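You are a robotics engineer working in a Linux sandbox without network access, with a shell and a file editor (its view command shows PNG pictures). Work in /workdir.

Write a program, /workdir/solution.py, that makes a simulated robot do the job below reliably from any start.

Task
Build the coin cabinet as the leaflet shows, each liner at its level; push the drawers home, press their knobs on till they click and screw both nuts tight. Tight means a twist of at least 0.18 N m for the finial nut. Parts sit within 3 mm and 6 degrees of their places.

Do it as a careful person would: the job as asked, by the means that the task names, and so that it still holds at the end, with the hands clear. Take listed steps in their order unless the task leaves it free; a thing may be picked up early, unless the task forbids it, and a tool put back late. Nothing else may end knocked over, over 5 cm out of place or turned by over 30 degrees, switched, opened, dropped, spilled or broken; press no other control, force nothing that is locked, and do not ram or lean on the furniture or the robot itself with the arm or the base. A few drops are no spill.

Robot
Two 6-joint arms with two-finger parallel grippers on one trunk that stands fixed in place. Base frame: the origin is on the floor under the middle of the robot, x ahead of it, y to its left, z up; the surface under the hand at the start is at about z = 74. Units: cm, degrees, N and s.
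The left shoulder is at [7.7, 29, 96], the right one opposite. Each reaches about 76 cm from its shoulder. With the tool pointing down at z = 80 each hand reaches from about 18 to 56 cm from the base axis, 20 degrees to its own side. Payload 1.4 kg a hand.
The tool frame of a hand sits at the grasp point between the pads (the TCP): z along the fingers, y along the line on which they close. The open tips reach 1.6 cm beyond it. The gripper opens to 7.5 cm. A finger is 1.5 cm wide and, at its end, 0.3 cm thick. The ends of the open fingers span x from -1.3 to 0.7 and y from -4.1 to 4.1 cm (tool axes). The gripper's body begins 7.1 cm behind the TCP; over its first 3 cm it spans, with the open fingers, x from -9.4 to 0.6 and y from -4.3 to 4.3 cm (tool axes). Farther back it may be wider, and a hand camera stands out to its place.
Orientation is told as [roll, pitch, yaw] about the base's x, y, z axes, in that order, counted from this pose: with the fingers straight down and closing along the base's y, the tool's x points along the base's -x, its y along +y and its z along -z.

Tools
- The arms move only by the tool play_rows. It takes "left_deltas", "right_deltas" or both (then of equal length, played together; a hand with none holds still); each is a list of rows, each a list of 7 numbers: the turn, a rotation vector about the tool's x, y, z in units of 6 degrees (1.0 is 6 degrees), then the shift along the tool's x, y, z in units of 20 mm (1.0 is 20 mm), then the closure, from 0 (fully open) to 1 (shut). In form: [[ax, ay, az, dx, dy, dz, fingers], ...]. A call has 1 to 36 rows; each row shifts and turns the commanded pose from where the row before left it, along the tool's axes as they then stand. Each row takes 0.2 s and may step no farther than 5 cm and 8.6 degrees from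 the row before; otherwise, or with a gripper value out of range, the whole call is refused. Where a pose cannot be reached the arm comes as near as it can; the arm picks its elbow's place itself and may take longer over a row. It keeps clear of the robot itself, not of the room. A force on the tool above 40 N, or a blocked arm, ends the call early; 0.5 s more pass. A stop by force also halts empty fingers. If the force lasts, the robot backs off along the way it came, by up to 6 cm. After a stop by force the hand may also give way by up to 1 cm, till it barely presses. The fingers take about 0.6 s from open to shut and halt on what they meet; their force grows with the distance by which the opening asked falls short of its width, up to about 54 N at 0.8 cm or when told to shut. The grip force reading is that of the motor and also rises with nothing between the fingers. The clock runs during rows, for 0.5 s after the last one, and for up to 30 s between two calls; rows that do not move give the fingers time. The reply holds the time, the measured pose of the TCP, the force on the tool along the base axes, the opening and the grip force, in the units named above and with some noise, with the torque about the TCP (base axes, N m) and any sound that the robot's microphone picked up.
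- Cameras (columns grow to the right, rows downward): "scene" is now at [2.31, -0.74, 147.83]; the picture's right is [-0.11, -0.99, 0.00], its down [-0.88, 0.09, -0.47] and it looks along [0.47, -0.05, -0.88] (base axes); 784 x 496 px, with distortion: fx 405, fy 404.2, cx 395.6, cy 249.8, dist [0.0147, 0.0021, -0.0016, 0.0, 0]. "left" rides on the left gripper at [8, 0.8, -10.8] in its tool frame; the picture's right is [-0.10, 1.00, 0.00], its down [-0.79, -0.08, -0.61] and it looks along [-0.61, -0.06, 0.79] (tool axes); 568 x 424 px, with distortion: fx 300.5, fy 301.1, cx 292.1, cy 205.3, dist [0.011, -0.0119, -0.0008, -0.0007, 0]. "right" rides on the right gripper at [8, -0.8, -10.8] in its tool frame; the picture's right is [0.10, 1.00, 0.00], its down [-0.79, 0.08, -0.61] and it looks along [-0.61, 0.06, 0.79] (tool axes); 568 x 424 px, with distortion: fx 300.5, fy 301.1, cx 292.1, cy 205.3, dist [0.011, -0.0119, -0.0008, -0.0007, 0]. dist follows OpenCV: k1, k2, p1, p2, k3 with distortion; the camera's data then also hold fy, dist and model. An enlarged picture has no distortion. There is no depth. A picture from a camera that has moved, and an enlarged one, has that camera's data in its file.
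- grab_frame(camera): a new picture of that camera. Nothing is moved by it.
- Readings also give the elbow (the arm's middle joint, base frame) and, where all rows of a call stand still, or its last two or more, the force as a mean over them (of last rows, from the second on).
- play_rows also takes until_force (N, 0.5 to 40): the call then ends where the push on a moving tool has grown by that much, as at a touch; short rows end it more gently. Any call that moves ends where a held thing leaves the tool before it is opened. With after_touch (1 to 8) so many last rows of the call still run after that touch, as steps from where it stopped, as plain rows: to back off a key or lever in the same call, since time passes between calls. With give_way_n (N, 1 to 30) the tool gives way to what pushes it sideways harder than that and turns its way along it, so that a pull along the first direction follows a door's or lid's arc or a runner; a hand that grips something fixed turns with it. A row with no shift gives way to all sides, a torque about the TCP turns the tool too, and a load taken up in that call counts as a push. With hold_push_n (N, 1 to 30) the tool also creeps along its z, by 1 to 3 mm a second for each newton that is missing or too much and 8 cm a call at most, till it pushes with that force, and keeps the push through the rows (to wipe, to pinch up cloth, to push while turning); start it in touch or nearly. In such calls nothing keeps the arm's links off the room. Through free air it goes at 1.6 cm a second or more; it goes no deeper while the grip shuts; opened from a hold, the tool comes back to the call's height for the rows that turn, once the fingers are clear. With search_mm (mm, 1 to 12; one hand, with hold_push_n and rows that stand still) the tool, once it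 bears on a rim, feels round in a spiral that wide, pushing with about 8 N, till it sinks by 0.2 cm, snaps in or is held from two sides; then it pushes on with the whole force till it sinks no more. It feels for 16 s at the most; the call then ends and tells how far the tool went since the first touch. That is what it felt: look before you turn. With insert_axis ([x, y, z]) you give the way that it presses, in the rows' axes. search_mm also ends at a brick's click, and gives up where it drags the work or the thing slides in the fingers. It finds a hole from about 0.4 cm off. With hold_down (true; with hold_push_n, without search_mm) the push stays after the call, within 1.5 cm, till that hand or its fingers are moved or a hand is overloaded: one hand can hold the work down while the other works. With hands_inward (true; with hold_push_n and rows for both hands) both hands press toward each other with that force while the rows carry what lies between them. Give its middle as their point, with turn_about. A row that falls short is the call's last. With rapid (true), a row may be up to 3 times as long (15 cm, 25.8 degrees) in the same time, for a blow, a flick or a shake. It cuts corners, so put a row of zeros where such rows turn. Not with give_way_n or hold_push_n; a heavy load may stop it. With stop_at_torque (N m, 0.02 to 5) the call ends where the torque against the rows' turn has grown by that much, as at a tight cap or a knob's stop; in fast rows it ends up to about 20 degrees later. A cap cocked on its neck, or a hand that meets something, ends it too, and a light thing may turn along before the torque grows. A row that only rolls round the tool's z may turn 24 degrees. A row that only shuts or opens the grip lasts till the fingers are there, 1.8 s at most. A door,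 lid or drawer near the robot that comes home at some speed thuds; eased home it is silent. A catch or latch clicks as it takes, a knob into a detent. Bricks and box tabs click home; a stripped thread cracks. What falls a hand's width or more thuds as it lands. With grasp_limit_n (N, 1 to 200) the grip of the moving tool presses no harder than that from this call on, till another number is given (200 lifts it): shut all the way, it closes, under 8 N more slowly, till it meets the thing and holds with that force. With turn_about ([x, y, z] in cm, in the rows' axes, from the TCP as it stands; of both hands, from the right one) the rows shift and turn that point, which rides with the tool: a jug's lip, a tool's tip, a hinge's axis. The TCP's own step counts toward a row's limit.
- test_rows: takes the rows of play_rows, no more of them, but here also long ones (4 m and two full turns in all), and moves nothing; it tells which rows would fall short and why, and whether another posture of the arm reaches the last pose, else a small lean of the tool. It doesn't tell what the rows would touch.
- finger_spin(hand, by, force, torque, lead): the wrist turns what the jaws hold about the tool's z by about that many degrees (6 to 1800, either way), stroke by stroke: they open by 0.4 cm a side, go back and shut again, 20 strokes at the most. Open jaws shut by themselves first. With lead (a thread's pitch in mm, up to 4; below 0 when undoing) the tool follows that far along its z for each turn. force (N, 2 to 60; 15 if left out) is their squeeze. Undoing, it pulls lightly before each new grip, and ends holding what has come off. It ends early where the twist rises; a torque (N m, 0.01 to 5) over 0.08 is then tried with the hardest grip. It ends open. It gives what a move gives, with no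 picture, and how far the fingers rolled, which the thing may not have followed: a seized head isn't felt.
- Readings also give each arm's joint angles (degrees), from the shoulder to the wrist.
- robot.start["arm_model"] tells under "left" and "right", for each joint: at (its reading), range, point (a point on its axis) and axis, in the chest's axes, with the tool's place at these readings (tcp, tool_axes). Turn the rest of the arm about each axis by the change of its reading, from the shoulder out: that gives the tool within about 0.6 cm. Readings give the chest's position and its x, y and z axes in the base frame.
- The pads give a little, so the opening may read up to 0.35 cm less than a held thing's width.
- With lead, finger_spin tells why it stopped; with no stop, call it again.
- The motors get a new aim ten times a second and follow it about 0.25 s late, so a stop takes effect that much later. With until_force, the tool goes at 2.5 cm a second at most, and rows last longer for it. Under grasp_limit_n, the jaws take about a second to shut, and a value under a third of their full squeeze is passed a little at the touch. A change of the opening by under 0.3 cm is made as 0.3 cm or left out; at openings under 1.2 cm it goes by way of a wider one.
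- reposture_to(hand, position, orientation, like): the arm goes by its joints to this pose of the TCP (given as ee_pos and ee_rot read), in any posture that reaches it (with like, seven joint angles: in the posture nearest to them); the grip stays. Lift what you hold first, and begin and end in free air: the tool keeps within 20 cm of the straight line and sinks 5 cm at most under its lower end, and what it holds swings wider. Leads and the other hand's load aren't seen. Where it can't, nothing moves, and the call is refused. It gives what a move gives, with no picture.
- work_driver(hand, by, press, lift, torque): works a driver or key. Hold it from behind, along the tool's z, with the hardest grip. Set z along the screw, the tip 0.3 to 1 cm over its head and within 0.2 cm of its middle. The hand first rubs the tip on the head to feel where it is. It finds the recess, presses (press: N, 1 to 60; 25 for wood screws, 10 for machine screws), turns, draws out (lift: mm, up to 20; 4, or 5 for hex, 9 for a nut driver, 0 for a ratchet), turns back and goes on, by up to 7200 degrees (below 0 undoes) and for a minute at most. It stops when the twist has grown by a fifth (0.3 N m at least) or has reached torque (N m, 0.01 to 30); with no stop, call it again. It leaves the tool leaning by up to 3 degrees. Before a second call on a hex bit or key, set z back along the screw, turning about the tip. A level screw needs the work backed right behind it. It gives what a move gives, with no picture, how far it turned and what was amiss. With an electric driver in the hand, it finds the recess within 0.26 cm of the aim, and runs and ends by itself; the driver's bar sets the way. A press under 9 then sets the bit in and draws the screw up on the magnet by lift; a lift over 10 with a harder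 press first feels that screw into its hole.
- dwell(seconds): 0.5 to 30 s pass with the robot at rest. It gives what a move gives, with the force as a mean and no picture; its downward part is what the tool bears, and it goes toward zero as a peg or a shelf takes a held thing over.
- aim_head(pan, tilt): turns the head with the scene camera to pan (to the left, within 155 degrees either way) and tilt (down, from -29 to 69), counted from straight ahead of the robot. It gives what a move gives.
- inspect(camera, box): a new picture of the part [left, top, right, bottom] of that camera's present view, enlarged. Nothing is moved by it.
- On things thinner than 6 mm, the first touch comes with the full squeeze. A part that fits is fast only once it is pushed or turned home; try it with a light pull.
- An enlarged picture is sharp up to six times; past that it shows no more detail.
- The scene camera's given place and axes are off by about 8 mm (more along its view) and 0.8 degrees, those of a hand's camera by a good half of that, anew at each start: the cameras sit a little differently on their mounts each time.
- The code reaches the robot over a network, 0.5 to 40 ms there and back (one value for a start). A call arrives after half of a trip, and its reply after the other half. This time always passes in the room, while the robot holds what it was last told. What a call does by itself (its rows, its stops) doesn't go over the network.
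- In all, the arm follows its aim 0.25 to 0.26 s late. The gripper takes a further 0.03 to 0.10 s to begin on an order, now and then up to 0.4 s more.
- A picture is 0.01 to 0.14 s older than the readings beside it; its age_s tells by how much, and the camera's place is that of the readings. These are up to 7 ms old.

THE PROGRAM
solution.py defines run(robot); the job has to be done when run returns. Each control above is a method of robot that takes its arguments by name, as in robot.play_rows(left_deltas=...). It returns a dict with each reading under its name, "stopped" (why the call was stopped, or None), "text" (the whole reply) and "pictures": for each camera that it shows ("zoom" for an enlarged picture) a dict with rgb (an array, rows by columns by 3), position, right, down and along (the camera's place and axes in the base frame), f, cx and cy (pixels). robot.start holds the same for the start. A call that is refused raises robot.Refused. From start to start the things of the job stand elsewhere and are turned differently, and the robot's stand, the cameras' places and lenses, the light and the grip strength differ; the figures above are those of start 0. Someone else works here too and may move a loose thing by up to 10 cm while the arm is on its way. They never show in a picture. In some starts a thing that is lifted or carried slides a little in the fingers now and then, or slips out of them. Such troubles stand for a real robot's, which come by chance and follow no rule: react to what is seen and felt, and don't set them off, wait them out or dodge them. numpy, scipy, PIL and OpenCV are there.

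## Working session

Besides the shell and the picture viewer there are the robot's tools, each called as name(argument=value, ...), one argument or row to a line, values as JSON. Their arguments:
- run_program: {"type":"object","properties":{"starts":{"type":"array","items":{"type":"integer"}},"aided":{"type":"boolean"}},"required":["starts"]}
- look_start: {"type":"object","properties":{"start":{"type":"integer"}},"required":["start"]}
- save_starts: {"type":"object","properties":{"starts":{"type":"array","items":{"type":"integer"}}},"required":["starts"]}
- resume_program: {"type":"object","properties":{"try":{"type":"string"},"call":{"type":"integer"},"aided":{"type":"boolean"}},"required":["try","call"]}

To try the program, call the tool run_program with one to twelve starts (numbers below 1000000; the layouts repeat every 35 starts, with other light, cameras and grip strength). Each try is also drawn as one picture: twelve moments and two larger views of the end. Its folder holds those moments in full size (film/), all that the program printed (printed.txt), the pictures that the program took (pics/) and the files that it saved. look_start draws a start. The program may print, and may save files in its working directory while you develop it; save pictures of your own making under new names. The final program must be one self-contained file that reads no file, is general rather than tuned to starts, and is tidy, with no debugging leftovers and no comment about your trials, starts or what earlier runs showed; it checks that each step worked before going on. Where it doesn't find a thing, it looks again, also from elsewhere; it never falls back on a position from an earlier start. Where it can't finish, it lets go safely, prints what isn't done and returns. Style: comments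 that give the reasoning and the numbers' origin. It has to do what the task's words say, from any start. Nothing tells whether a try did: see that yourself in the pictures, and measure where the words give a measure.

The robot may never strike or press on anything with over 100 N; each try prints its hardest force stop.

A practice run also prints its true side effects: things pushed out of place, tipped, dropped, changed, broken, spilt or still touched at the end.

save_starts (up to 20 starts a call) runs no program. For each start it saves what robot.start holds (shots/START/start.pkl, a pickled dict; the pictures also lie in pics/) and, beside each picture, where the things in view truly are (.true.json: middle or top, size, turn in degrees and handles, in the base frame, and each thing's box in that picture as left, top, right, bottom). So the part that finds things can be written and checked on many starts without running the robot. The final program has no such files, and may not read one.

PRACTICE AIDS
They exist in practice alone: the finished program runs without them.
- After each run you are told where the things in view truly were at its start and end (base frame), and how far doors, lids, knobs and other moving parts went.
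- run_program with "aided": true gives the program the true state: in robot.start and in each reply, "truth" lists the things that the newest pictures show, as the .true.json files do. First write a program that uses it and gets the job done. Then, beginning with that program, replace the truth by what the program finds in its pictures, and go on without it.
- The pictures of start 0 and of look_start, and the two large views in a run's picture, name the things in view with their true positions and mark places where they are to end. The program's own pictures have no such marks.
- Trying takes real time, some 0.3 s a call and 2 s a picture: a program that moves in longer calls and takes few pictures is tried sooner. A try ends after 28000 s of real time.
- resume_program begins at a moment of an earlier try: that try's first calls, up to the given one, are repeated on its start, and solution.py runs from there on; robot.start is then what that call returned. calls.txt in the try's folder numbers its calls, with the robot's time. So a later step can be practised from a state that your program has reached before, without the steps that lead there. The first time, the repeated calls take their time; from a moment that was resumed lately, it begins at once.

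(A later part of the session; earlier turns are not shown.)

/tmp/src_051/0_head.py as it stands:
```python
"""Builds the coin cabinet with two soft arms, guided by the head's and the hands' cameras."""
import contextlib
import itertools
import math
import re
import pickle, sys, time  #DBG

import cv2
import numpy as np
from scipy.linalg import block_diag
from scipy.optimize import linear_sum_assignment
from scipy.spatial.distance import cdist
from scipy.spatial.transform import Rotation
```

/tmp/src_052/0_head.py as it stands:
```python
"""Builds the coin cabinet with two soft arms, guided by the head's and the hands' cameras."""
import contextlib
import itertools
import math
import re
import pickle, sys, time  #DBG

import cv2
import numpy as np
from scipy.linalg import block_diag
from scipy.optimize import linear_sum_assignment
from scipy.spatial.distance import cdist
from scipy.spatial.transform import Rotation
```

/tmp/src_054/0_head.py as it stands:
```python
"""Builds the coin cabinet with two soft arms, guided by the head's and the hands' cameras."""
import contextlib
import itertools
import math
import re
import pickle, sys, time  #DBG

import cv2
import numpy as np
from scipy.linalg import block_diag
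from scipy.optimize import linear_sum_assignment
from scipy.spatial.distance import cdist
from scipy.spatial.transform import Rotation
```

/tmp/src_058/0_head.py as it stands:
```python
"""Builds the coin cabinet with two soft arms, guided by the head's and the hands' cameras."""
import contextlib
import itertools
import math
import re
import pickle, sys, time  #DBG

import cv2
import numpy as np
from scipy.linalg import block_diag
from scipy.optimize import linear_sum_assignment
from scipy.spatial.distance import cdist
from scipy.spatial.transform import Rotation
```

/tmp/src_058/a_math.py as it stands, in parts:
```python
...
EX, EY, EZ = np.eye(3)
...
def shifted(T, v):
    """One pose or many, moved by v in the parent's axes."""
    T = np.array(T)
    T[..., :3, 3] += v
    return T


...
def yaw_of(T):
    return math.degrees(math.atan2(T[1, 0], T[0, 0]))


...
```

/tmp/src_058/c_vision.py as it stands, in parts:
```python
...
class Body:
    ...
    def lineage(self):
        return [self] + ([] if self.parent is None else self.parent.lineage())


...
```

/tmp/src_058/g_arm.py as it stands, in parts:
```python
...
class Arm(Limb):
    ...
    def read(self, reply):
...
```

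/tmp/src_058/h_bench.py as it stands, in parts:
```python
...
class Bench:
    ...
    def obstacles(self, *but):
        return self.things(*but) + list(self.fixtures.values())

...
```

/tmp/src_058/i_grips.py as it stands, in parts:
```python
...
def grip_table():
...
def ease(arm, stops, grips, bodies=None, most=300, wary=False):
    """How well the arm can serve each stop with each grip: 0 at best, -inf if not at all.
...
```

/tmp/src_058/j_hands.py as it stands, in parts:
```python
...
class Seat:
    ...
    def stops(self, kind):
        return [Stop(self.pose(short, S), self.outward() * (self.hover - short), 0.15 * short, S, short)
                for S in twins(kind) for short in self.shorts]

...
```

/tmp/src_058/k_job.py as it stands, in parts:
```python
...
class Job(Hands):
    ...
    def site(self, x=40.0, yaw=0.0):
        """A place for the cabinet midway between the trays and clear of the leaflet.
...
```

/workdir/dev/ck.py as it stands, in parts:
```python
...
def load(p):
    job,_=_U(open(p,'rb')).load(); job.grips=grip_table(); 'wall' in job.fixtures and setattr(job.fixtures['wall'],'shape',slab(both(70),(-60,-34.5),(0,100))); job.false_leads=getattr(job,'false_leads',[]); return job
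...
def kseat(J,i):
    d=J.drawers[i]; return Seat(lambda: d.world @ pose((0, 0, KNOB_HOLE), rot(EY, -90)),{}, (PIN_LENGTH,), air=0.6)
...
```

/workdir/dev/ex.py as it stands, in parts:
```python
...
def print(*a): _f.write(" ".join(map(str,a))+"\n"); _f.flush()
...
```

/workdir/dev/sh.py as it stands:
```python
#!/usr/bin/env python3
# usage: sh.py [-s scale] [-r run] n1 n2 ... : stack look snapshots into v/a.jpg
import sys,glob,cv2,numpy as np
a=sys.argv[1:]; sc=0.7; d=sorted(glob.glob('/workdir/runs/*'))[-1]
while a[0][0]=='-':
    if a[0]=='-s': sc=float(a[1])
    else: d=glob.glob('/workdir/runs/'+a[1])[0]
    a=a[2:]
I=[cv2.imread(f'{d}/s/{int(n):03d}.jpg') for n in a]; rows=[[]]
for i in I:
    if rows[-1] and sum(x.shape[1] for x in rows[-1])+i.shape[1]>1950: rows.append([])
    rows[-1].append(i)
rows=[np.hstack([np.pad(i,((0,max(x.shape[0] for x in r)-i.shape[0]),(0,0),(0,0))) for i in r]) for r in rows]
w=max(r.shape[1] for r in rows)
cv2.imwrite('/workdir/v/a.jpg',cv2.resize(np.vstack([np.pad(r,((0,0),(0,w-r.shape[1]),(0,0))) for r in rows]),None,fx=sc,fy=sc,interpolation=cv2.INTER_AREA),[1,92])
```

```bash
cd /workdir && cat src/h_bench*
```

```text
# ---------------------------------------------------------------------------
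# The bench: what lies where, kept up to date by looking
# ---------------------------------------------------------------------------
class Part(Body):
    way_out = None      # how to draw it out of a seat in which it has stuck
    doubted = False     # a close look has not shown it where it should be

    def __init__(self, kind, name=None):
        super().__init__(name or kind, SHAPES[kind])
        self.kind, self.found = kind, False

    @property
    def fallen(self):
        return self.kind in PANELS and self.world[2, 2] < 0.8

    @property
    def middle(self):
        return at(self.world, self.shape.corners.mean(0))


def tilted(kind, x, y, z, yaw, tilt):
    """The pose of a round part that rests on the level z with its middle over (x, y), its lower end swung up toward yaw."""
    heights, radii = SHAPES[kind].profile.T
    middle, R = (heights[0] + heights[-1]) / 2, rot(EY, -tilt)
    return flat_pose(x, y, z + (radii * R[2, 0] - (heights - middle) * R[2, 2]).max(), yaw) @ pose(-middle * R[:, 2], R)


def on_face(kind, sign):
    """The pose of a panel that lies on its one or its other face, with its middle over the origin."""
    shape = SHAPES[kind]
    R = shortest_turn(sign * np.eye(3)[(shape.hi[0] - shape.lo[0]).argmin()], EZ)
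    box = shape.corners @ R.T
    return pose(-np.r_[box.mean(0)[:2], box[:, 2].min()], R)


def evidence(share, count, weight=3):
    """What speaks for a fit in which count samples, that share of all, found an edge. Each miss outweighs weight finds."""
    return count * (1 - weight * (1 - share) / max(share, 0.01))


def resting(shift, angle, slant=0.04):
    """The doubt in the pose of a thing that rests on something; slant is that in its height, and its tilt goes with it."""
    return spread((shift, shift, slant), (7.5 * slant, 7.5 * slant, angle))


# The trays have places for these kinds: the tray, then x, y, z and turn on it.
SIDE_HOLDERS = ('left tray', [(10.0, y, TRAY_HEIGHT, yaw) for y in both(9) for yaw in both(90)])
HOLDERS = {'left side': SIDE_HOLDERS, 'right side': SIDE_HOLDERS, 'back': ('left tray', [(15.2, 0, TRAY_HEIGHT, 0)]),
           'drawer': ('left tray', [(x, y, TRAY_HEIGHT, 0) for x in (-15.97, -3.57) for y in both(7.5)]),
           'top': ('right tray', [(10.8, 7.2, TOP_REST, 0)]), 'board': ('right tray', [(15.25, -9.54, TRAY_HEIGHT, 0)])}
# The tilts at which the round parts come to rest: the bands of their profiles over which their weight lies.
RESTS = {'nut': (0, 90, 122, 146, 164), 'knob': (90, 135, 180)}
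KNOWN, ON_TABLE = resting(0.1, 0.4), spread((0.1, 0.1, 0.005), (0.03, 0.03, 0.4))
NUDGED = spread((0.15, 0.15, 0.005), (0.03, 0.03, 0.7))      # the doubt in a thing that may have been touched
LOOSE_FIT = spread((0.08, 0.08, 0.03), (0.4, 0.4, 0.7))      # the play of a part in its seat
SLIDING = spread((0.3, 0.08, 0.02), (0.2, 0.2, 0.7))        # the doubt in a drawer on its rails
TABLE_FRONT = -21.0     # the table's front edge, from the trays' middles
SEEN = 0.7      # the share of its visible outline that a part must show to count as being there


class Bench:
    def __init__(self, robot):
        self.link = Link(robot)
        self.arms = self.left, self.right = Arm(self.link, robot.start, 'left', 1), Arm(self.link, robot.start, 'right', -1)
        self.left.other, self.right.other = self.right, self.left
        self.head, self.wide, self.order = Body('head camera', T=camera_pose(robot.start['pictures']['scene'])), None, None
        self.holders, self.homes, self.between, self.views, self.false_leads = [], {}, None, [], []
        self.trays = {kind: Part(kind) for kind in ('left tray', 'right tray')}
        self.plinth, self.back, self.top, self.board = (Part(kind) for kind in ('plinth', 'back', 'top', 'board'))
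        self.sides = [Part('left side'), Part('right side')]
        self.liners = {colour: Part(colour, colour + ' liner') for colour in WELL_RADII}
        self.drawers, self.knobs, self.nuts = ([Part(kind, f'{kind} {i + 1}') for i in range(n)]
                                               for kind, n in (('drawer', 4), ('knob', 4), ('nut', 2)))
        self.parts = [*self.liners.values(), self.top, self.plinth, *self.sides, self.back, *self.drawers,
                      self.board, *self.nuts, *self.knobs]
        self.fixtures = {'table': Body('table', slab((0, 120), both(100), (TABLE_Z - 10, TABLE_Z))),
                         'plate': Body('plate', slab(*PLATE)), 'mast': Body('mast', slab(*MAST))}

    def things(self, *but):
        """All that stands on the table and whose place is known."""
        return [p for p in [*self.trays.values(), *self.parts] if all(b.found and b not in but for b in p.lineage())]

    def family(self, body):
        """The body and all that is built into it or stands on it."""
        return [body] + [p for p in self.parts if p.found and body in p.lineage()[1:]]

    def obstacles(self, *but):
        return self.things(*but) + list(self.fixtures.values())

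    def level_at(self, point):
        """The height of what a thing lies on at this point: a tray or the table."""
        for tray in self.trays.values():
            if tray.found and np.all(np.abs(at(inv(tray.T), point)[:2]) < tray.shape.hi[0, :2]):
                return TABLE_Z + TRAY_HEIGHT
        return TABLE_Z

    def head_view(self, points=None):
        if points is None:
            view = self.wide = View(self.link.picture('scene'), self.head)
        else:
            view = self.link.enlarged('scene', self.wide, points)
        for arm in self.arms:
            view.cover_balls(*arm.balls())
        view.cover(corners((0, -44, PLATE[2][1]), (PLATE[0][1] - 0.3, 44, PLATE[2][1])))
        return view

    def turn_head(self, pan, tilt):
        """What is known of how the head's camera sits on its mount holds for any turn of the head."""
        before = camera_pose(self.link.picture('scene'))
        self.link.call('aim_head', pan=pan, tilt=tilt)
        self.head.T = camera_pose(self.link.picture('scene')) @ inv(before) @ self.head.T

    def overview(self):
        """The whole table, and the part within the arms' reach in twelve enlarged pieces."""
        wide = self.head_view()
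        pixels = np.clip(wide.project(corners((17, -56, 75), (72, 58, 88)))[0], 0, wide.size)
        columns, rows = (np.linspace(lo, hi, n + 1) for lo, hi, n in zip(pixels.min(0), pixels.max(0), (4, 3)))
        return Overview([wide] + [self.head_view(wide.on_level(corners(lo, hi), TABLE_Z)) for lo, hi in (
            ((columns[i], rows[j]), (columns[i + 1], rows[j + 1])) for i in range(4) for j in range(3))])

    def spot(self, part, starts, overview, doubt=(0.4, 4), enough=SEEN):
        """Fit the part from each of the poses and keep the best fit, if it is good enough.

        With no overview, the last look's pictures serve.
        """
        others, family, best, before = self.things(part), self.family(part), None, part.T
        # The leaflet's drawings look much like a panel that lies behind it.
        leaflet = [Body('behind', slab((-1, 40), both(SHEET[0] / 2 + 5), (-5, 30)), flat_pose(*b.T[:3, 3], yaw_of(b.T)))
                   for b in self.fixtures.values() if b.name == 'leaflet']
        for T in starts:
            part.T, part.cov = T, resting(*doubt)
            outline = at(T, part.shape.corners)
            if len({self.level_at(corner) for corner in outline}) > 1:
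                # It may lean on a tray's edge.
                part.cov = np.maximum(part.cov, resting(0, 0, 0.3))
            views = self.views
            if overview:
                views = sorted(overview.views[1:] or overview.views, key=lambda v: -v.shows(v.project(outline)[0]).sum())
                views = overview.views[:1] if part in self.trays.values() else views[:2]
            share, count = support(fit(views, family, [part], others + family), family)
            crowded = any(np.linalg.norm(p.middle - part.middle) < 1.4 + 3 * (p.kind == part.kind == 'drawer') for p in others)
            if part.kind in PANELS:
                crowded |= clearance(part.middle[None, None], np.zeros(1), [p for p in others if p.kind in PANELS] + leaflet)[0] < 0.1
            log('   spot', part.name, part.T[:3, 3], round(yaw_of(part.T)), round(share, 2), count, crowded)  #DBG
            if share > enough and count >= 12 and not crowded and (not overview or overview.coloured(part)):
                if best is None or evidence(share, count) > best[0]:
                    best = (evidence(share, count), part.T)
                    part.share = share  #DBG
        part.found = best is not None
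        part.T, part.cov = best[1] if best else before, part.cov * 0.1 + KNOWN
        return part.found

    def lies_reversed(self, knob):
        """Seen end-on, a knob has much the same outline either way round. If the last look's pictures
        clearly favour the other way, it is turned about."""
        T, head, scores = knob.T, at(knob.T, KNOB_LENGTH / 2 * EZ), []
        for knob.T in (T, pose(head, rot(EZ, 180)) @ pose(-head) @ T):
            knob.cov = resting(0.3, 6)
            scores.append(evidence(*support(fit(self.views, [knob], [knob], self.things()), [knob])))
        reverse = scores[1] > scores[0] + 25
        log('  reversed?', scores)  #DBG
        knob.T, knob.cov = knob.T if reverse else T, KNOWN
        return reverse

    def search(self, part, overview):
        """Look for a flat or upright part: first in its holder, then anywhere."""
        near = None
        if part.kind in HOLDERS and self.trays[HOLDERS[part.kind][0]].found:
            tray, places = HOLDERS[part.kind]
            starts = [self.trays[tray].T @ flat_pose(*place) for place in places]
            # The drawers are alike and are numbered as they lie; the sides' holders are compared.
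            groups = [[T] for T in starts] if part.kind == 'drawer' else [starts]
            if any(self.spot(part, group, overview, (0.15, 1.5)) for group in groups):
                return True
            near = (starts[0][:3, 3], 32)
        yaws = np.arange(0, 360 if part.kind in ('top', 'drawer') else 180, 5)
        # A liner that has been dropped may lie aslant on other things, by so many cm higher.
        for count, heights in ((4, [0]), (12, [0]), (3 * (part.kind in WELL_RADII), [0.7, 1.5, 2.5, 4])):
            starts = []
            guesses = overview.guesses(part.kind, TABLE_Z + 0.4 + heights[0], yaws, count, near, self.things(part) * (count > 4))
            for T, height in itertools.product(guesses, heights):
                # The guess lies right in the picture; slide it along its ray onto what it stands on.
                face = at(T, FACES[part.kind][0] * EZ)
                rise = self.level_at(at(T, part.shape.corners.mean(0))) + height - T[2, 3]
                starts.append(shifted(T, (face - overview.eye) * rise / (face - overview.eye)[2]))
            if part.kind in ('left side', 'right side', 'board'):
                starts += [T @ flat_pose(0, 0, 0, 180) for T in starts]
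            if part.kind in WELL_RADII and not heights[0]:
                # A single view hardly tells the height, but a liner cannot lie inside another thing.
                balls = skin(part, part.world)
                starts = [T for T in starts if clearance(placed(balls, T[None]), balls[:, 3], [self.top] * self.top.found)[0] > -0.3]
            # Away from its holder a panel has to show well, since its narrow top is like many another edge.
            if self.spot(part, starts, overview, (0.5, 4, 0.8) if heights[0] else (0.4, 4), 0.8 if part.kind in PANELS else SEEN):
                return True
        return part.kind in PANELS and self.search_fallen(part, overview)

    def search_fallen(self, panel, overview):
        """Look for a panel round the place where it was lost, on its feet or toppled, also onto other things.

        It will have kept its heading more or less.
        """
        point, heading = panel.middle, yaw_of(panel.T)
        starts = [flat_pose(*place[:2], self.level_at(place), heading + yaw) for yaw in both(12)
                  for place in point + list(itertools.product((-4, 0, 4), (-4, 0, 4), [0]))]
        if self.spot(panel, starts, overview, (1.2, 8), 0.8):
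            return True
        starts = []
        for sign in both(1):
            for T in overview.guesses(panel.kind, TABLE_Z + 1.5, heading + np.arange(-90, 90, 5), 4, (point, 18),
                                      self.things(panel), on_face(panel.kind, sign)):
                ray = at(T, panel.shape.corners.mean(0)) - overview.eye
                starts += [shifted(T, ray * (self.level_at(overview.eye + ray) + height - TABLE_Z - 1.5) / ray[2]) for height in (0, 1, 2)]
        return self.spot(panel, starts, overview, (0.5, 4, 0.8), 0.75)

    def attitudes(self, kind, x, y):
        """The poses in which a nut or a knob may have come to rest with its middle over this point."""
        level = self.level_at((x, y, 0))
        holders = [self.trays['right tray'].T @ pose((*place, TRAY_HEIGHT + 0.68)) for place in KNOB_HOLDERS]
        holders = [T for T in holders if math.hypot(T[0, 3] - x, T[1, 3] - y) < 1.6]
        if kind == 'knob' and holders:
            return holders
        return [tilted(kind, x, y, level, yaw, tilt) for tilt in RESTS[kind]
                for yaw in range(0, 360, {0: 360, 90: 15, 180: 360}.get(tilt, 30))]

    def search_brass(self, overview):
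        """Explain the patches of brass by the nuts and knobs that are still missing, the likeliest first."""
        level, missing = TABLE_Z + 1.6, [p for p in self.nuts + self.knobs if not p.found]
        # The floor beyond the table's front edge, the wall and the leaflet may show any colour.
        beyond = Body('beyond', slab((-50, TABLE_FRONT), both(90), (-0.1, 0)), self.between)
        beyond.shape.solid(both(50), (-90, -63), (-0.1, 0))
        beyond.shape.solid((21, 60), both(35), (-0.1, 0))
        mask, leads = overview.brass(level, [p for p in self.things() if p not in self.trays.values()] + [beyond]), []
        while missing and len(leads) < 24:
            _, most, _, (j, i) = cv2.minMaxLoc(cv2.GaussianBlur(mask, (0, 0), 7))
            if most < 0.45:
                break
            ray = np.r_[MAP_CORNER + np.array([i, j]) * MAP_STEP, level] - overview.eye
            point = overview.eye + ray * (self.level_at(overview.eye + ray) + 1.0 - overview.eye[2]) / ray[2]
            probes = [Body(kind, SHAPES[kind], T) for kind in sorted({p.kind for p in missing}) for T in self.attitudes(kind, *point[:2])]
            for probe in probes:
                # Knobs mostly lie or stand in a holder, and nuts mostly stand.
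                odd = probe.T[2, 2] < (0.5 if probe.name == 'nut' else -0.3)
                probe.merit = overview.explain(mask, level, probe) - 0.06 * odd
                probe.merit -= 0.15 * any(np.linalg.norm(point - lead) < 1.5 for lead in self.false_leads)
            leads.append(sorted(probes, key=lambda p: -p.merit))
            log('  brass', point[:2], [(p.name, '%.2f' % p.merit, p.T[:3, 2].round(1)) for p in leads[-1][:3]])  #DBG
            mask[cv2.dilate(overview.silhouette(leads[-1][0], level, np.zeros(2), MAP_SIZE), np.ones((5, 5))) > 0] = 0
            cv2.circle(mask, (j, i), 8, 0, -1)
        for probes in sorted(leads, key=lambda probes: -probes[0].merit):
            probes = [p for p in probes if any(p.name == part.kind and not part.found for part in missing)]
            if probes and probes[0].merit > 0.58:
                best = probes[0]
                part = next(p for p in missing if p.kind == best.name and not p.found)
                if not self.spot(part, [best.T], overview, (0.05, 4), 0.92):
                    self.spot(part, [p.T for p in probes[:5] if p.name == best.name and p.merit > best.merit - 0.04], overview, (0.05, 4), 0.4)

    def calibrate(self, views, seen):
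        """The parts' known sizes and levels tell the true height and tilt of the head's camera."""
        self.head.cov = spread((0.01, 0.01, 1.2), (0.8, 0.8, 0.01))
        for part in seen:
            part.cov = part.cov + spread((1.5, 1.5, 0), (0, 0, 1))
        fit(views, seen, [self.head] + seen, seen, [])
        self.head.cov = spread(0.15, 0.1)
        for part in seen:
            part.cov = KNOWN
        log('calibrated', gap(self.head.T, self.head_given) * (1, 1, 1, 57, 57, 57))  #DBG

    def find_trays(self, overview):
        """The trays, which have to be known first. The liners and the top show where the right one is."""
        kit = [*self.liners.values(), self.top]
        for part in kit:
            foot = TABLE_Z + (TOP_REST if part is self.top else TRAY_HEIGHT)
            part.T = overview.guesses(part.kind, foot, np.arange(0, 360 if part is self.top else 180, 5), 1)[0]
            part.cov = spread((0.3, 0.3, 0.3), (0.5, 0.5, 2))
        for views in (overview.views[:1], overview.views[1:]):
            self.calibrate(views, kit)
        overview = Overview(overview.views)
        near, likely = (np.mean([p.middle for p in kit], 0), 15), self.top.T @ inv(flat_pose(*HOLDERS['top'][1][0]))
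        for tray, riders in zip(reversed(self.trays.values()), ([self.top, self.board], [self.back, *self.drawers])):
            # A tray's own outline is faint, so what it usually holds is fitted with it.
            for i, part in enumerate(riders):
                places = HOLDERS[part.kind][1]
                part.T, part.parent, part.found = flat_pose(*places[i % len(places)]), tray, True
            starts = overview.guesses(tray.kind, TABLE_Z, np.arange(-5, 6), 5, near)
            self.spot(tray, [flat_pose(*likely[:2, 3], TABLE_Z, yaw_of(likely)), *starts], overview, (0.4, 1), 0.35)
            tray.cov = resting(0.4, 1)
            fit(overview.views[1:], [tray, *riders], [tray], [tray, *riders])
            for part in riders:
                part.parent, part.found = None, False
            # The left tray stands level with the right one.
            likely = tray.T @ pose((0, 56.5, 0))
            near = (likely[:3, 3], 5)
        for tray in self.trays.values():
            self.holders.append(Body('holders', Shape(), parent=tray))
            for lo, hi in zip(tray.shape.lo[1:], tray.shape.hi[1:]):
                self.holders[-1].shape.solid(*zip(lo, hi))
        return overview

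    def note_trays(self):
        """Remember where the trays belong. The wall is 34.5 cm to the right of the right one's middle."""
        self.homes = {tray: tray.T for tray in self.trays.values()}
        left, right = self.homes.values()
        self.between = nudged(left, gap(right, left) / 2)
        self.fixtures['wall'] = Body('wall', slab(both(70), (-60, -34.5), (0, 100)), right)

    def read_leaflet(self, overview):
        quad = sheet_corners(overview.views[0], overview.table)
        if quad is None:
            return
        right, left = overview.views[0].on_level(quad[2:], TABLE_Z)
        across = unit(left - right)
        T = pose((left + right) / 2, np.c_[np.cross(across, EZ), across, EZ] @ rot(EY, SHEET_LEAN))
        self.fixtures['leaflet'] = Body('leaflet', slab((-0.8, 8), both(SHEET[0] / 2 + 1), (0, SHEET[1] + 1)), T)
        points = overview.eye + 80 * overview.views[0].rays(quad)
        view = self.head_view(points)
        self.order = liner_order(view, view.project(points)[0])

    def faces_front(self, part, plate, view):
        """Whether brass shows at this point of the part's front; None if that face is out of sight."""
        point, eye = at(part.world, [plate]), view.camera.world[:3, 3]
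        pixel = view.project(point)[0]
        if unit(eye - point[0]) @ part.world[:3, 0] > -0.2 or hidden(point, eye, self.things(part))[0] or not view.shows(pixel)[0]:
            return None
        across = np.linspace(-7, 7, 57)
        blue = log_colour(view.sample(view.rgb, view.project(at(part.world, plate + across[:, None] * EY))[0]))[:, 1]
        # Brass is about 0.55 less blue than the mahogany on both sides of it.
        return np.median(blue[np.abs(across) > 3]) - np.median(blue[np.abs(across) < 1.9]) > 0.2

    def orient_plinth(self):
        """Turn the plinth's frame so that its brass plate is in front. Returns whether that could be seen."""
        view = self.head_view(at(self.plinth.T, corners((-7, -9, 0), (7, 9, 2))))
        for _ in range(2):
            brass = self.faces_front(self.plinth, np.array([-6.68, 0, 0.86]), view)
            if not brass:
                self.plinth.T = self.plinth.T @ flat_pose(0, 0, 0, 180)
            if brass is not None:
                return True
        return False

    def in_sight(self, part, view):
        """Whether most of the part's upper side is in the picture, and behind no arm and no other thing."""
        lo, hi = (f(at(part.world, part.shape.corners), 0) for f in (np.min, np.max))
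        points = lo + (hi - lo) * [(x, y, 1) for x in (0.2, 0.5, 0.8) for y in (0.2, 0.5, 0.8)]
        return np.mean(view.shows(view.project(points)[0]) & ~hidden(points, view.camera.world[:3, 3], self.things(part))) > 0.7

    def find_cabinet(self, overview):
        """Once something stands on the plinth it is looked for as a whole, and stays an obstacle in any case."""
        T = self.plinth.T
        grid = [flat_pose(x, y, 0, yaw) for x in range(-10, 11, 4) for y in range(-10, 11, 4) for yaw in (-20, 0, 20)]
        # At last less is asked for, since a drawer may stand open.
        for starts, doubt, enough in (([T], (0.2, 2), SEEN), ([T], (1.2, 8), SEEN), ([T @ G for G in grid], (1.5, 8), 0.62)):
            seen = self.spot(self.plinth, starts, overview if len(starts) == 1 else Overview(overview.views[:1]), doubt, enough)
            self.plinth.found = True
            if seen:
                self.plinth.T = flat_pose(*self.plinth.T[:2, 3], TABLE_Z, yaw_of(self.plinth.T))
                break
        else:
            raise Trouble('the cabinet is not seen')
        views = [self.head_view(at(self.plinth.T, corners((DRAWER_FRONT - 8, -7, 0), (6, 7, TOP_FOOT))))]
        for drawer in self.drawers[::-1]:
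            if drawer.parent is self.plinth:
                self.find_on_rails(drawer, views)

    def find_on_rails(self, drawer, views):
        """A drawer in the cabinet may have been drawn out. It is moved where the pictures speak clearly more for it."""
        def score(out):
            # The farther out it is, the more it may hang and skew.
            drawer.cov = SLIDING + spread((0, 0.04 * out, 0.06 * out), (0, 0.4 * out, 0.3 * out))
            return evidence(*support(fit(views, [drawer], [drawer], self.things()), [drawer]), 1.5)

        T = drawer.T
        fits = [(max(0, score(0)) + 60, T)]
        for out in np.arange(0, 8.5, 0.6):
            drawer.T = shifted(T, (DRAWER_FRONT - out - T[0, 3]) * EX)
            fits.append((score(out), drawer.T))
        drawer.T, drawer.cov = max(fits, key=lambda entry: entry[0])[1], KNOWN
        log('  on rails', drawer.name, 'out %.2f -> %.2f' % (DRAWER_FRONT - T[0, 3], DRAWER_FRONT - drawer.T[0, 3]), [round(f[0]) for f in fits])  #DBG

    def survey(self, overview):
        """Check that the loose parts are where they were last seen, and search for those that are not."""
        first = not all(tray.found for tray in self.trays.values())
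        if first:
            self.head_given = self.head.T.copy()  #DBG
            overview = self.find_trays(overview)
        if self.order is None:
            self.read_leaflet(overview)
        for part in self.parts:
            if part is self.plinth and len(self.family(part)) > 1:
                self.find_cabinet(overview)
            elif part.found and part.parent is None and (part.doubted or self.in_sight(part, overview.views[0])):
                part.doubted = False
                if not self.spot(part, [part.T], overview, (0.2, 2), 0.55):
                    self.spot(part, [part.T], overview, (1.2, 8))
        for part in self.parts:
            if not part.found and part.kind in FACES:
                self.search(part, overview)
        if first:
            self.calibrate(overview.views[1:], self.things())
            self.note_trays()
            overview = Overview(overview.views)
        self.search_brass(overview)

    def look(self, arms, focus, head=None, close=None, enough=0.5):
        """Measure the bodies in focus, a dict of their doubts, and the hands' poses with them.

        head and close are points round which the head's and the hands' cameras add an enlarged picture.
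        Returns whether all the bodies were seen about where they were expected.
        """
        self.views = []
        for arm in arms:
            self.views += [arm.view()] + ([] if close is None else [arm.view(close)])
        if head is not None:
            self.views.append(self.head_view(head))
        return self.measure(arms, focus, enough)

    def measure(self, arms, focus, enough=0.5, least=12):
        """Lay the shapes over the last pictures one by one, then make one scene of what was matched.

        A body counts as seen if the share enough of its outline's samples lie on edges, and least of them at any rate.
        """
        dump(self, arms, self.views, focus)  #DBG
        things, middle = self.things(), at(arms[0].tool.T, (-3, 0, 3)) if arms else self.plinth.middle
        # The things around steady the hands' poses. What is built into something else moves with it.
        around = [p for p in things if p not in focus and not isinstance(p.shape, Turned)
                  and all(arm in arms or arm.tool not in p.lineage() for arm in self.arms)]
        around.sort(key=lambda p: box_distance(at(inv(p.world), [middle]), *(b[None] for b in p.shape.bounds))[0, 0])
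        # The nearest that show at all are taken, and those that show most in each picture.
        counts = np.array([[Trace(view, p, things, 0).count for p in around] for view in self.views])
        chosen = [*np.flatnonzero(counts.sum(0) > 10)[:6], *(k for row in counts for k in np.argsort(-row)[:2] if row[k] > 10)]
        around = [around[k] for k in dict.fromkeys(chosen)]
        seen, tools = list(focus) + around, [arm.tool for arm in arms]
        free = list(dict.fromkeys([*tools, *focus, *(p.lineage()[-1] for p in seen), self.head]))
        slopes = [arm.expect() for arm in arms]
        doubts = {body: body.cov for body in focus}
        for body, doubt in focus.items():
            body.cov = doubt
        start, tries = [b.T for b in free], []
        standing = [p for p in seen if p.lineage()[-1] not in tools]
        # A tray's outline is faint and the plinth's is often hidden, so what stands on them counts with them.
        groups = [seen] + [self.family(b) if b is self.plinth or b in self.trays.values() else [b] for b in focus]
        # A search can take one edge of a thin part for the other, so it has to prove itself against none.
        for views, wide in ((self.views, True), (self.views, False), (self.views[::-1], True)):
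            set_poses(free, start)
            traces = []
            for view in views:
                eye = view.camera.lineage()[-1]
                searches = [(standing, [eye])] + [([p for p in seen if b in p.lineage()], [
                    b] + [t for t in tools if t is not eye and t in b.lineage()]) for b in focus]
                for t in fit([view], seen, free, things, searches * wide):
                    t.commit()
                    traces.append(t)
            refine(traces, free, start, (40, 15, 6, 3, 2, 2))
            tries.append((np.array([support(traces, group)[0] for group in groups]), [b.T for b in free]))
            if tries[-1][0].min() > 0.87:
                break
        set_poses(free, max(tries, key=lambda entry: np.log(entry[0] + 0.05).sum())[1])
        traces = fit(self.views, seen, free, things, [], start)
        shares, counts = np.array([support(traces, group) for group in groups]).T
        # What is held fast in a seat need not show.
        excused = [False] + [doubt is LOOSE_FIT and sum(t.count for t in traces if t.body is b) < 40 for b, doubt in focus.items()]
        good = np.all((shares > [0.5] + [enough] * len(focus)) & (counts >= least) | excused)
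        log(' look', snap(self.views, seen, things), good, [round(float(e[0].mean()), 2) for e in tries], *[f'{a.name} {gap(a.tool.T, T) * (1, 1, 1, 57, 57, 57)}' for a, T in zip(arms, start)], *[f'\n      {b.name} {gap(b.T, start[free.index(b)]) * (1, 1, 1, 57, 57, 57)} ' + ' '.join('%.2f/%d' % support([t for t in traces if t.view is v], [b]) for v in self.views) for b in focus], '|', *['%d' % (100 * support(traces, [p])[0]) for p in around])  #DBG
        for body, doubt in doubts.items():
            body.cov = doubt if not good else ON_TABLE if body is self.plinth else KNOWN
        if good:
            for arm, J in zip(arms, slopes):
                arm.learn(J)
            # What only helped keeps its height and tilt, and a round part its spin: they would wander from look to look.
            for body, T in zip(free, start):
                if body in things and body not in focus:
                    body.T = nudged(T, gap(body.T, T) * (1, 1, 0, 0, 0, 1))
                elif isinstance(body.shape, Turned):
                    body.T = unspun(body.T, T)
        else:
            set_poses(free, start)
        return good
```

```bash
cd /workdir && ls runs/058_start90/pics | tail -30 | tr '\n' ' '; ls runs/058_start90/s | tr '\n' ' '; cat dev/t20.py; sed -n 120,131p runs/058_start102/dbg.txt | cut -c1-200; python3 dev/sh.py -r 058_start90 20 21
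```

```text
488_zoom.json 488_zoom.png 489_zoom.json 489_zoom.png 490_zoom.json 490_zoom.png 491_zoom.json 491_zoom.png 492_zoom.json 492_zoom.png 493_zoom.json 493_zoom.png 494_zoom.json 494_zoom.png 495_zoom.json 495_zoom.png 496_zoom.json 496_zoom.png 499_left.json 499_left.png 500_zoom.json 500_zoom.png 515_left.json 515_left.png 516_zoom.json 516_zoom.png 524_left.json 524_left.png 525_zoom.json 525_zoom.png 001.jpg 001.pkl 002.jpg 002.pkl 003.jpg 003.pkl 004.jpg 004.pkl 005.jpg 005.pkl 006.jpg 006.pkl 007.jpg 007.pkl 008.jpg 008.pkl 009.jpg 009.pkl 010.jpg 010.pkl 011.jpg 011.pkl 012.jpg 012.pkl 013.jpg 013.pkl 014.jpg 014.pkl 015.jpg 015.pkl 016.jpg 016.pkl 017.jpg 017.pkl 018.jpg 018.pkl 019.jpg 019.pkl 020.jpg 020.pkl 021.jpg 021.pkl 022.jpg 022.pkl 023.jpg 023.pkl 024.jpg 024.pkl 025.jpg 025.pkl 026.jpg 026.pkl 027.jpg 027.pkl 028.jpg 028.pkl 029.jpg 029.pkl 030.jpg 030.pkl 031.jpg 031.pkl exec(open('/workdir/dev/ck.py').read())
import time
def ov(J,run,first):
    P=pics(run); n=[i for i,p in enumerate(P) if os.path.basename(p).startswith('%03d_scene'%first)][0]
    return Overview([View(pic(p),J.head) for p in P[n:n+13]])
for run,ck,first,k in (('054_start100','left_side',149,0),('054_start101','right_side',272,1)):
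    J=load(f'runs/{run}/ck_{ck}.pkl'); s=J.sides[k]; s.found=False
    if k==0: s.T=flat_pose(31.5,20.5,80,-85)
    O=ov(J,run,first); t=time.time(); J.search(s,O); print(s.found,s.T[:3,3],s.T[:3,:3],time.time()-t)
    vs=sorted(O.views[1:],key=lambda v:-v.shows(v.project(at(s.T,s.shape.corners))[0]).sum())
    show(vs[:2],[s],J.things(),0.9,'ab'[k])
    pickle.dump(s.T,open(f'/tmp/fallen{k}.pkl','wb'))
=== CHECKPOINT left tray near call 77 real 196 t 104.1
DRAW 2.2630159454668473
GRIP left -0.6701516210913399 [-0.21  0.   11.47] z [ 0.26  0.   -0.97] x [-0.  1. -0.]
travel left 1 legs to [52.43 32.77 89.09] [-3. 38. 77. 56. -1. 88.] lag [-0.25 -0.09  0.75 -1.04  0.14  0.26]
 look #9 c81 True [0.9] left [-0.03  0.11  0.04  0.11  0.15  0.27] 
      back [ 0.54 -0.01 -0.04  0.51 -0.6   1.21] 0.95/148 0.97/91 | 95 96 81 86 93 95
 at grip, miss [ 0.04 -0.05  0.05  0.18 -0.09 -0.1 ] opening 2.71
 closed 0.72
 look #10 c91 True [0.88] left [-0.03 -0.08 -0.05  0.04  0.14 -0.12] 
      left tray [ 0.24  0.09 -0.    0.04 -0.01 -0.47] 0.89/337 0.77/1034 | 96 87 86 92 96 95
DRAW 1.2362512106769898
=== CHECKPOINT left side call 91 real 219 t 121.0
```

View /workdir/runs/058_start90/film.png

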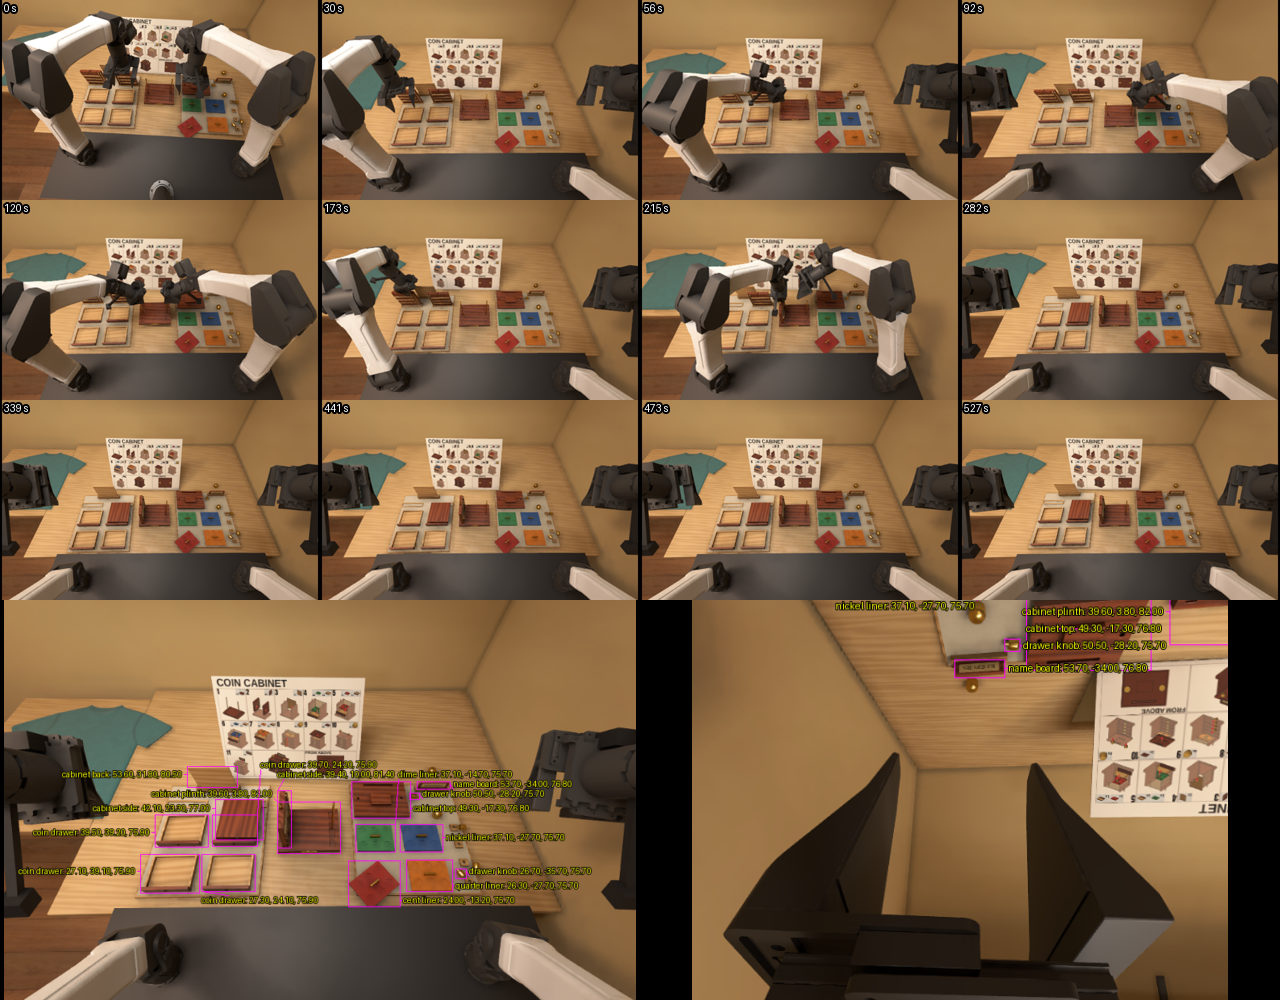

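```bash
cd /workdir && cat src/e_find* | sed -n 1,150p
```

```text
# ---------------------------------------------------------------------------
# Finding things with no idea where they are: the head's pictures are redrawn as seen from
# straight above, and each part's upper face is tried at every place and turn.
# ---------------------------------------------------------------------------
MAP_CORNER, MAP_SIZE, MAP_STEP, POOL = np.array([12.0, -72.0]), (720, 1360), 0.1, 4
# Colours as log(red / green), log(blue / green) and log(green), less those of the table top,
# which takes out the light's and the camera's cast.
COLOURS = {'mahogany': (0.37, 0.0, -0.72), 'tray': (-0.13, 0.2, 0.0), 'green': (-0.76, -0.05, -0.27),
           'red': (0.73, 0.19, -0.9), 'blue': (-0.53, 0.75, -0.57), 'orange': (0.34, -0.47, -0.38)}
# For each kind: the height of the face that is searched for, and its colour.
FACES = {'left tray': (TRAY_HEIGHT, 'tray'), 'right tray': (TRAY_HEIGHT, 'tray'), 'plinth': (PLINTH_HEIGHT, 'mahogany'),
         'top': (TOP_THICKNESS, 'mahogany'), 'left side': (SIDE_HEIGHT, 'mahogany'), 'right side': (SIDE_HEIGHT, 'mahogany'),
         'back': (11.5, None), 'drawer': (1.2, None), 'board': (4.0, 'mahogany'),
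         **{colour: (0.55, colour) for colour in WELL_RADII}}


def log_colour(rgb):
    red, green, blue = np.moveaxis(np.log(np.asarray(rgb, np.float32) + 4), -1, 0)
    return np.stack([red - green, blue - green, green], -1)


def likeness(colour, name):
    return np.exp(-0.5 * (((colour - np.float32(COLOURS[name])) / np.float32((0.1, 0.1, 0.5))) ** 2).sum(-1))


def cell_of(xy):
    return (np.asarray(xy)[..., :2] - MAP_CORNER) / MAP_STEP


def fill_hull(image, pixels, value=1):
    """Paint the convex hull of (column, row) points."""
    hull = cv2.convexHull(np.rint(np.clip(pixels, -5000, 5000) * 8).astype(np.int32))
    cv2.fillConvexPoly(image, hull, value, cv2.LINE_8, 3)


class Overview:
    """The head camera's pictures of the whole table, coarsest first."""

    def __init__(self, views):
        self.views, self.eye = views, views[0].camera.world[:3, 3]
        self.maps, self.table = {}, 0
        colour = self.from_above(TABLE_Z)[::5, ::5].reshape(-1, 3)
        wood = (colour[:, 0] > 0.15) & (colour[:, 0] < 0.55) & (colour[:, 1] < -0.25) & (colour[:, 2] > 4.2)
        self.maps, self.table = {}, np.median(colour[wood], 0)

    def from_above(self, level):
        level = round(level, 1)
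        if level not in self.maps:
            # The way from the table into a picture is smooth: it is worked out at every 8th cell.
            cells = np.moveaxis(np.mgrid[3.5:MAP_SIZE[0]:8, 3.5:MAP_SIZE[1]:8], 0, -1)
            points = np.dstack([cells * MAP_STEP + MAP_CORNER, np.full(cells.shape[:2], level)])
            rgb = np.zeros(MAP_SIZE + (3,), np.uint8)
            for view in self.views:
                pixels = cv2.resize(view.project(points)[0].astype(np.float32), MAP_SIZE[::-1])
                shown = cv2.remap(view.usable, pixels, None, cv2.INTER_NEAREST) > 0
                np.copyto(rgb, view.sample(view.rgb, pixels), where=shown[..., None])
            self.maps[level] = np.where(rgb.any(2, keepdims=True), log_colour(rgb) - self.table, np.float32(0))
        return self.maps[level]

    def flattened(self, points, level):
        """The cells, as (column, row), on which points fall in the view from above."""
        return cell_of(self.eye + (points - self.eye) * ((level - self.eye[2]) / (points[:, 2:] - self.eye[2])))[:, ::-1]

    def layers(self, level, material, known):
        """Pooled maps of edges in 8 directions, without those of the known bodies, then of the material, then of its absence."""
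        colour, fresh = self.from_above(level), np.ones(MAP_SIZE, np.float32)
        for body in known:
            points = at(body.world, body.shape.points)
            j, i = np.clip(self.flattened(points[~hidden(points, self.eye, known)], level), 0, np.array(MAP_SIZE[::-1]) - 1).astype(int).T
            fresh[i, j] = 0
        fresh = cv2.erode(fresh, np.ones((7, 7)))
        smooth = cv2.GaussianBlur(colour * np.float32((1.5, 1.5, 1)), (0, 0), 1.0)
        dx, dy = (cv2.Sobel(smooth, -1, *order, scale=1 / 8) for order in ((0, 1), (1, 0)))
        xx, yy, xy = ((a * b) @ np.ones(3, np.float32) for a, b in ((dx, dx), (dy, dy), (dx, dy)))
        layers = []
        for k in range(8):
            c, s = math.cos(k * np.pi / 8), math.sin(k * np.pi / 8)
            across, along = s * s * xx - 2 * s * c * xy + c * c * yy, c * c * xx + 2 * s * c * xy + s * s * yy
            edge = np.clip((np.sqrt(np.abs(across)) - np.sqrt(np.abs(along)) - 0.015) / 0.04, 0, 1)
            layers.append(cv2.dilate(edge * fresh, np.ones((7, 7))))
        like = cv2.blur(likeness(colour, material), (5, 5)) if material else 0 * xx
        return np.rint(100 * np.array(layers + [like, 1 - like])[:, ::POOL, ::POOL]).astype(np.int16)

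    def guesses(self, kind, foot, yaws, count, near=None, known=(), attitude=None):
        """The poses at which the kind's upper face matches best, within near = (point, radius).

        attitude is the pose at the origin of a part that is not upright.
        """
        shape, (height, material) = SHAPES[kind], FACES[kind]
        if attitude is None:
            attitude = np.eye(4)
        else:
            height = at(attitude, corners(shape.lo[0], shape.hi[0]))[:, 2].max()
        points, along = at(attitude, shape.points), shape.along @ attitude[:3, :3].T
        on_face = np.flatnonzero(np.abs(points[:, 2] - height) < 1e-6)
        on_face = on_face[np.linspace(0, len(on_face) - 1, 90).astype(int)]
        lo, hi = points[on_face, :2].min(0), points[on_face, :2].max(0)
        inset = np.minimum(0.8, (hi - lo) / 2)
        rim = np.array([(a, b) for a in np.linspace(0, 1, 9) for b in np.linspace(0, 1, 9) if {a, b} & {0, 1}])
        spots = np.vstack([points[on_face, :2], lo + inset + rim * (hi - lo - 2 * inset), lo - 0.8 + rim * (hi - lo + 1.6)])
        headings = np.arctan2(along[on_face, 1], along[on_face, 0])
        pad = 66
        layers = np.pad(self.layers(foot + height, material, known), ((0, 0), (pad, pad), (pad, pad)))
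        rows, columns = np.array(MAP_SIZE) // POOL
        scores = np.zeros((len(yaws), rows, columns), np.int16)
        for score, yaw in zip(scores, np.radians(yaws)):
            cells = np.rint(spots @ turn(yaw * EZ)[:2, :2].T / (MAP_STEP * POOL)).astype(int) + pad
            which = np.r_[np.rint((headings + yaw) * 8 / np.pi).astype(int) % 8, [8] * len(rim), [9] * len(rim)]
            for k, (i, j) in zip(which, cells):
                score += layers[k, i:i + rows, j:j + columns]
        places = np.moveaxis(np.mgrid[:rows, :columns], 0, -1) * MAP_STEP * POOL + MAP_CORNER
        if near is not None:
            scores[:, np.linalg.norm(places - near[0][:2], axis=-1) > near[1]] = 0
        found = []
        for _ in range(count):
            k, i, j = np.unravel_index(scores.argmax(), scores.shape)
            found.append(flat_pose(*places[i, j], foot, yaws[k]) @ attitude)
            scores[np.abs(wrap(yaws - yaws[k])) < 15, max(i - 4, 0):i + 5, max(j - 4, 0):j + 5] = 0
        return found

    def coloured(self, part):
        """Whether a liner has its own colour; the other parts are told apart by their shapes."""
        if part.kind not in WELL_RADII:
            return True
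        spots = [(x, y, 0.55) for x in (-3.5, -0.8, 0.8, 3.5) for y in (-4.5, -1.7, 1.7, 4.5)]
        view = self.views[0]
        colour = log_colour(view.sample(view.rgb, view.project(at(part.world, spots))[0])) - self.table
        return max(WELL_RADII, key=lambda name: likeness(colour, name).sum()) == part.kind

    def brass(self, level, known):
        """How much each cell looks like brass: as red as the table, far less blue, not dark, and none of the known bodies."""
        colour = cv2.GaussianBlur(self.from_above(level), (0, 0), 0.8)
        mask = np.clip((-colour[..., 1] - 0.15) / 0.2, 0, 1) * np.clip((0.3 - colour[..., 0]) / 0.08, 0, 1)
        mask *= colour[..., 2] > -1.2
        # The glints are white; they lie inside the patches.
        mask = cv2.morphologyEx(mask, cv2.MORPH_CLOSE, cv2.getStructuringElement(cv2.MORPH_ELLIPSE, (7, 7)))
        for body in known:
            for lo, hi in zip(body.shape.lo, body.shape.hi):
                fill_hull(mask, self.flattened(at(body.world, corners(lo - 0.1, hi + 0.1)), level), 0)
        return mask

    def silhouette(self, body, level, corner, size):
        patch = np.zeros(size, np.float32)
        ring = np.array([(math.cos(a), math.sin(a), 0) for a in np.linspace(0, 2 * np.pi, 16, endpoint=False)])
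        rings = [self.flattened(at(body.world, r * ring + z * EZ), level) - corner[::-1] for z, r in body.shape.profile]
        for a, b in zip(rings, rings[1:]):
            fill_hull(patch, np.vstack([a, b]))
        return patch

    def explain(self, mask, level, body):
```

```bash
cd /workdir && cat > dev/t26.py <<'E'
exec(open('/workdir/dev/ck.py').read())
G0=grip_table(); grip_table=lambda: G0
G=[g for g in G0['knob'] if g.firm]
for f in sorted(glob.glob('runs/05[248]_*/ck_knob_1.pkl')):
    J=load(f); k=J.knobs[1]; T0=J.plinth.T.copy()
    def sc(T,i=0):
        J.plinth.T=T; st=kseat(J,i).stops('knob')
        return max(ease(a,st,G,[b for b in J.obstacles() if b.lineage()[-1] is J.plinth or b not in J.parts]).max() for a in J.arms)
    print(f[5:17],T0[:2,3].round(1),round(yaw_of(T0)),'now %.1f'%sc(T0),'| ',' '.join('%d: %.1f/%.1f'%(y,sc(J.site(45,y)),sc(shifted(J.site(45,y),-1.0*EX))) for y in (-12,-24,18)),flush=True)
E
python3 dev/t26.py
```

```text
052_start54/ [44.6 15. ] -11 now -0.4 |  -12: -0.4/-0.5 -24: -0.5/-0.6 18: -0.2/-0.2
052_start55/ [44.3  4. ] -7 now -0.2 |  -12: -0.2/-0.2 -24: -0.2/-0.2 18: -0.2/-0.2
052_start57/ [44.3 -0.5] -9 now -0.2 |  -12: -0.2/-0.3 -24: -0.2/-0.2 18: -0.2/-0.2
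052_start59/ [44.1 14.3] -9 now -0.5 |  -12: -0.3/-0.4 -24: -0.4/-0.6 18: -0.2/-0.2
052_start60/ [44.1  8.3] -12 now -0.2 |  -12: -0.2/-0.2 -24: -0.3/-0.3 18: -0.2/-0.2
052_start62/ [43.9  8.7] -9 now -0.6 |  -12: -0.2/-0.3 -24: -0.2/-0.2 18: -0.2/-0.2
052_start63/ [44.3 -0.6] -10 now -0.2 |  -12: -0.2/-0.2 -24: -0.2/-0.2 18: -0.2/-0.2
052_start66/ [44.2  8.9] -10 now -0.2 |  -12: -0.2/-0.2 -24: -0.3/-0.3 18: -0.2/-0.2
052_start69/ [44.1  9.2] -12 now -0.2 |  -12: -0.2/-0.2 -24: -0.3/-0.3 18: -0.2/-0.2
052_start70/ [44.1 -1.6] -9 now -0.2 |  -12: -0.2/-0.2 -24: -0.2/-0.2 18: -0.2/-0.2
054_start104 [44.2  8.9] -11 now -0.3 |  -12: -0.2/-0.3 -24: -0.3/-0.4 18: -0.2/-0.2
054_start105 [44.1 -2.1] -10 now -0.2 |  -12: -0.2/-0.2 -24: -0.2/-0.2 18: -0.2/-0.2
054_start71/ [44.5 -1.4] -10 now -0.2 |  -12: -0.2/-0.3 -24: -0.2/-0.2 18: -0.2/-0.2
054_start74/ [44.2 14.6] -11 now -0.5 |  -12: -0.5/-0.5 -24: -0.7/-0.9 18: -0.2/-0.2
054_start75/ [44.2 -6.7] -11 now -0.2 |  -12: -0.2/-0.2 -24: -0.2/-0.2 18: -0.2/-0.2
054_start79/ [44.4  3.1] -7 now -0.2 |  -12: -0.2/-0.2 -24: -0.2/-0.2 18: -0.2/-0.2
054_start80/ [44.2  8.4] -9 now -0.2 |  -12: -0.2/-0.2 -24: -0.2/-0.3 18: -0.2/-0.2
054_start83/ [44.3  8.2] -9 now -0.2 |  -12: -0.2/-0.3 -24: -0.3/-0.4 18: -0.2/-0.2
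054_start91/ [44.7 -7.3] -9 now -0.2 |  -12: -0.2/-0.2 -24: -0.2/-0.2 18: -0.2/-0.2
054_start93/ [44.5  9.4] -12 now -0.2 |  -12: -0.2/-0.3 -24: -0.3/-0.4 18: -0.2/-0.2
058_start103 [44.3 -5.6] -8 now -0.2 |  -12: -0.2/-0.2 -24: -0.2/-0.2 18: -0.2/-0.2
058_start72/ [43.  13.7] -10 now -2.0 |  -12: -0.5/-1.8 -24: -0.6/-0.9 18: -0.2/-1.0
058_start73/ [44.  -1.3] -10 now -0.2 |  -12: -0.2/-0.2 -24: -0.2/-0.2 18: -0.2/-0.2
058_start76/ [44.2  9.2] -10 now -0.2 |  -12: -0.2/-0.2 -24: -0.3/-0.3 18: -0.2/-0.2
058_start89/ [44.3 14.6] -9 now -0.3 |  -12: -0.3/-0.4 -24: -0.5/-0.7 18: -0.2/-0.2
058_start92/ [44.3 -0.5] -10 now -0.2 |  -12: -0.2/-0.2 -24: -0.2/-0.2 18: -0.2/-0.2
058_start94/ [44.2 13.5] -8 now -0.4 |  -12: -0.3/-0.4 -24: -0.4/-0.5 18: -0.2/-0.2
058_start96/ [44.1 -6.2] -9 now -0.3 |  -12: -0.2/-0.3 -24: -0.2/-0.2 18: -0.2/-0.2
058_start97/ [44.1  7.7] -10 now -0.2 |  -12: -0.2/-0.2 -24: -0.2/-0.3 18: -0.2/-0.2
058_start99/ [44.3 10.2] -9 now -0.2 |  -12: -0.2/-0.3 -24: -0.3/-0.4 18: -0.2/-0.2
```

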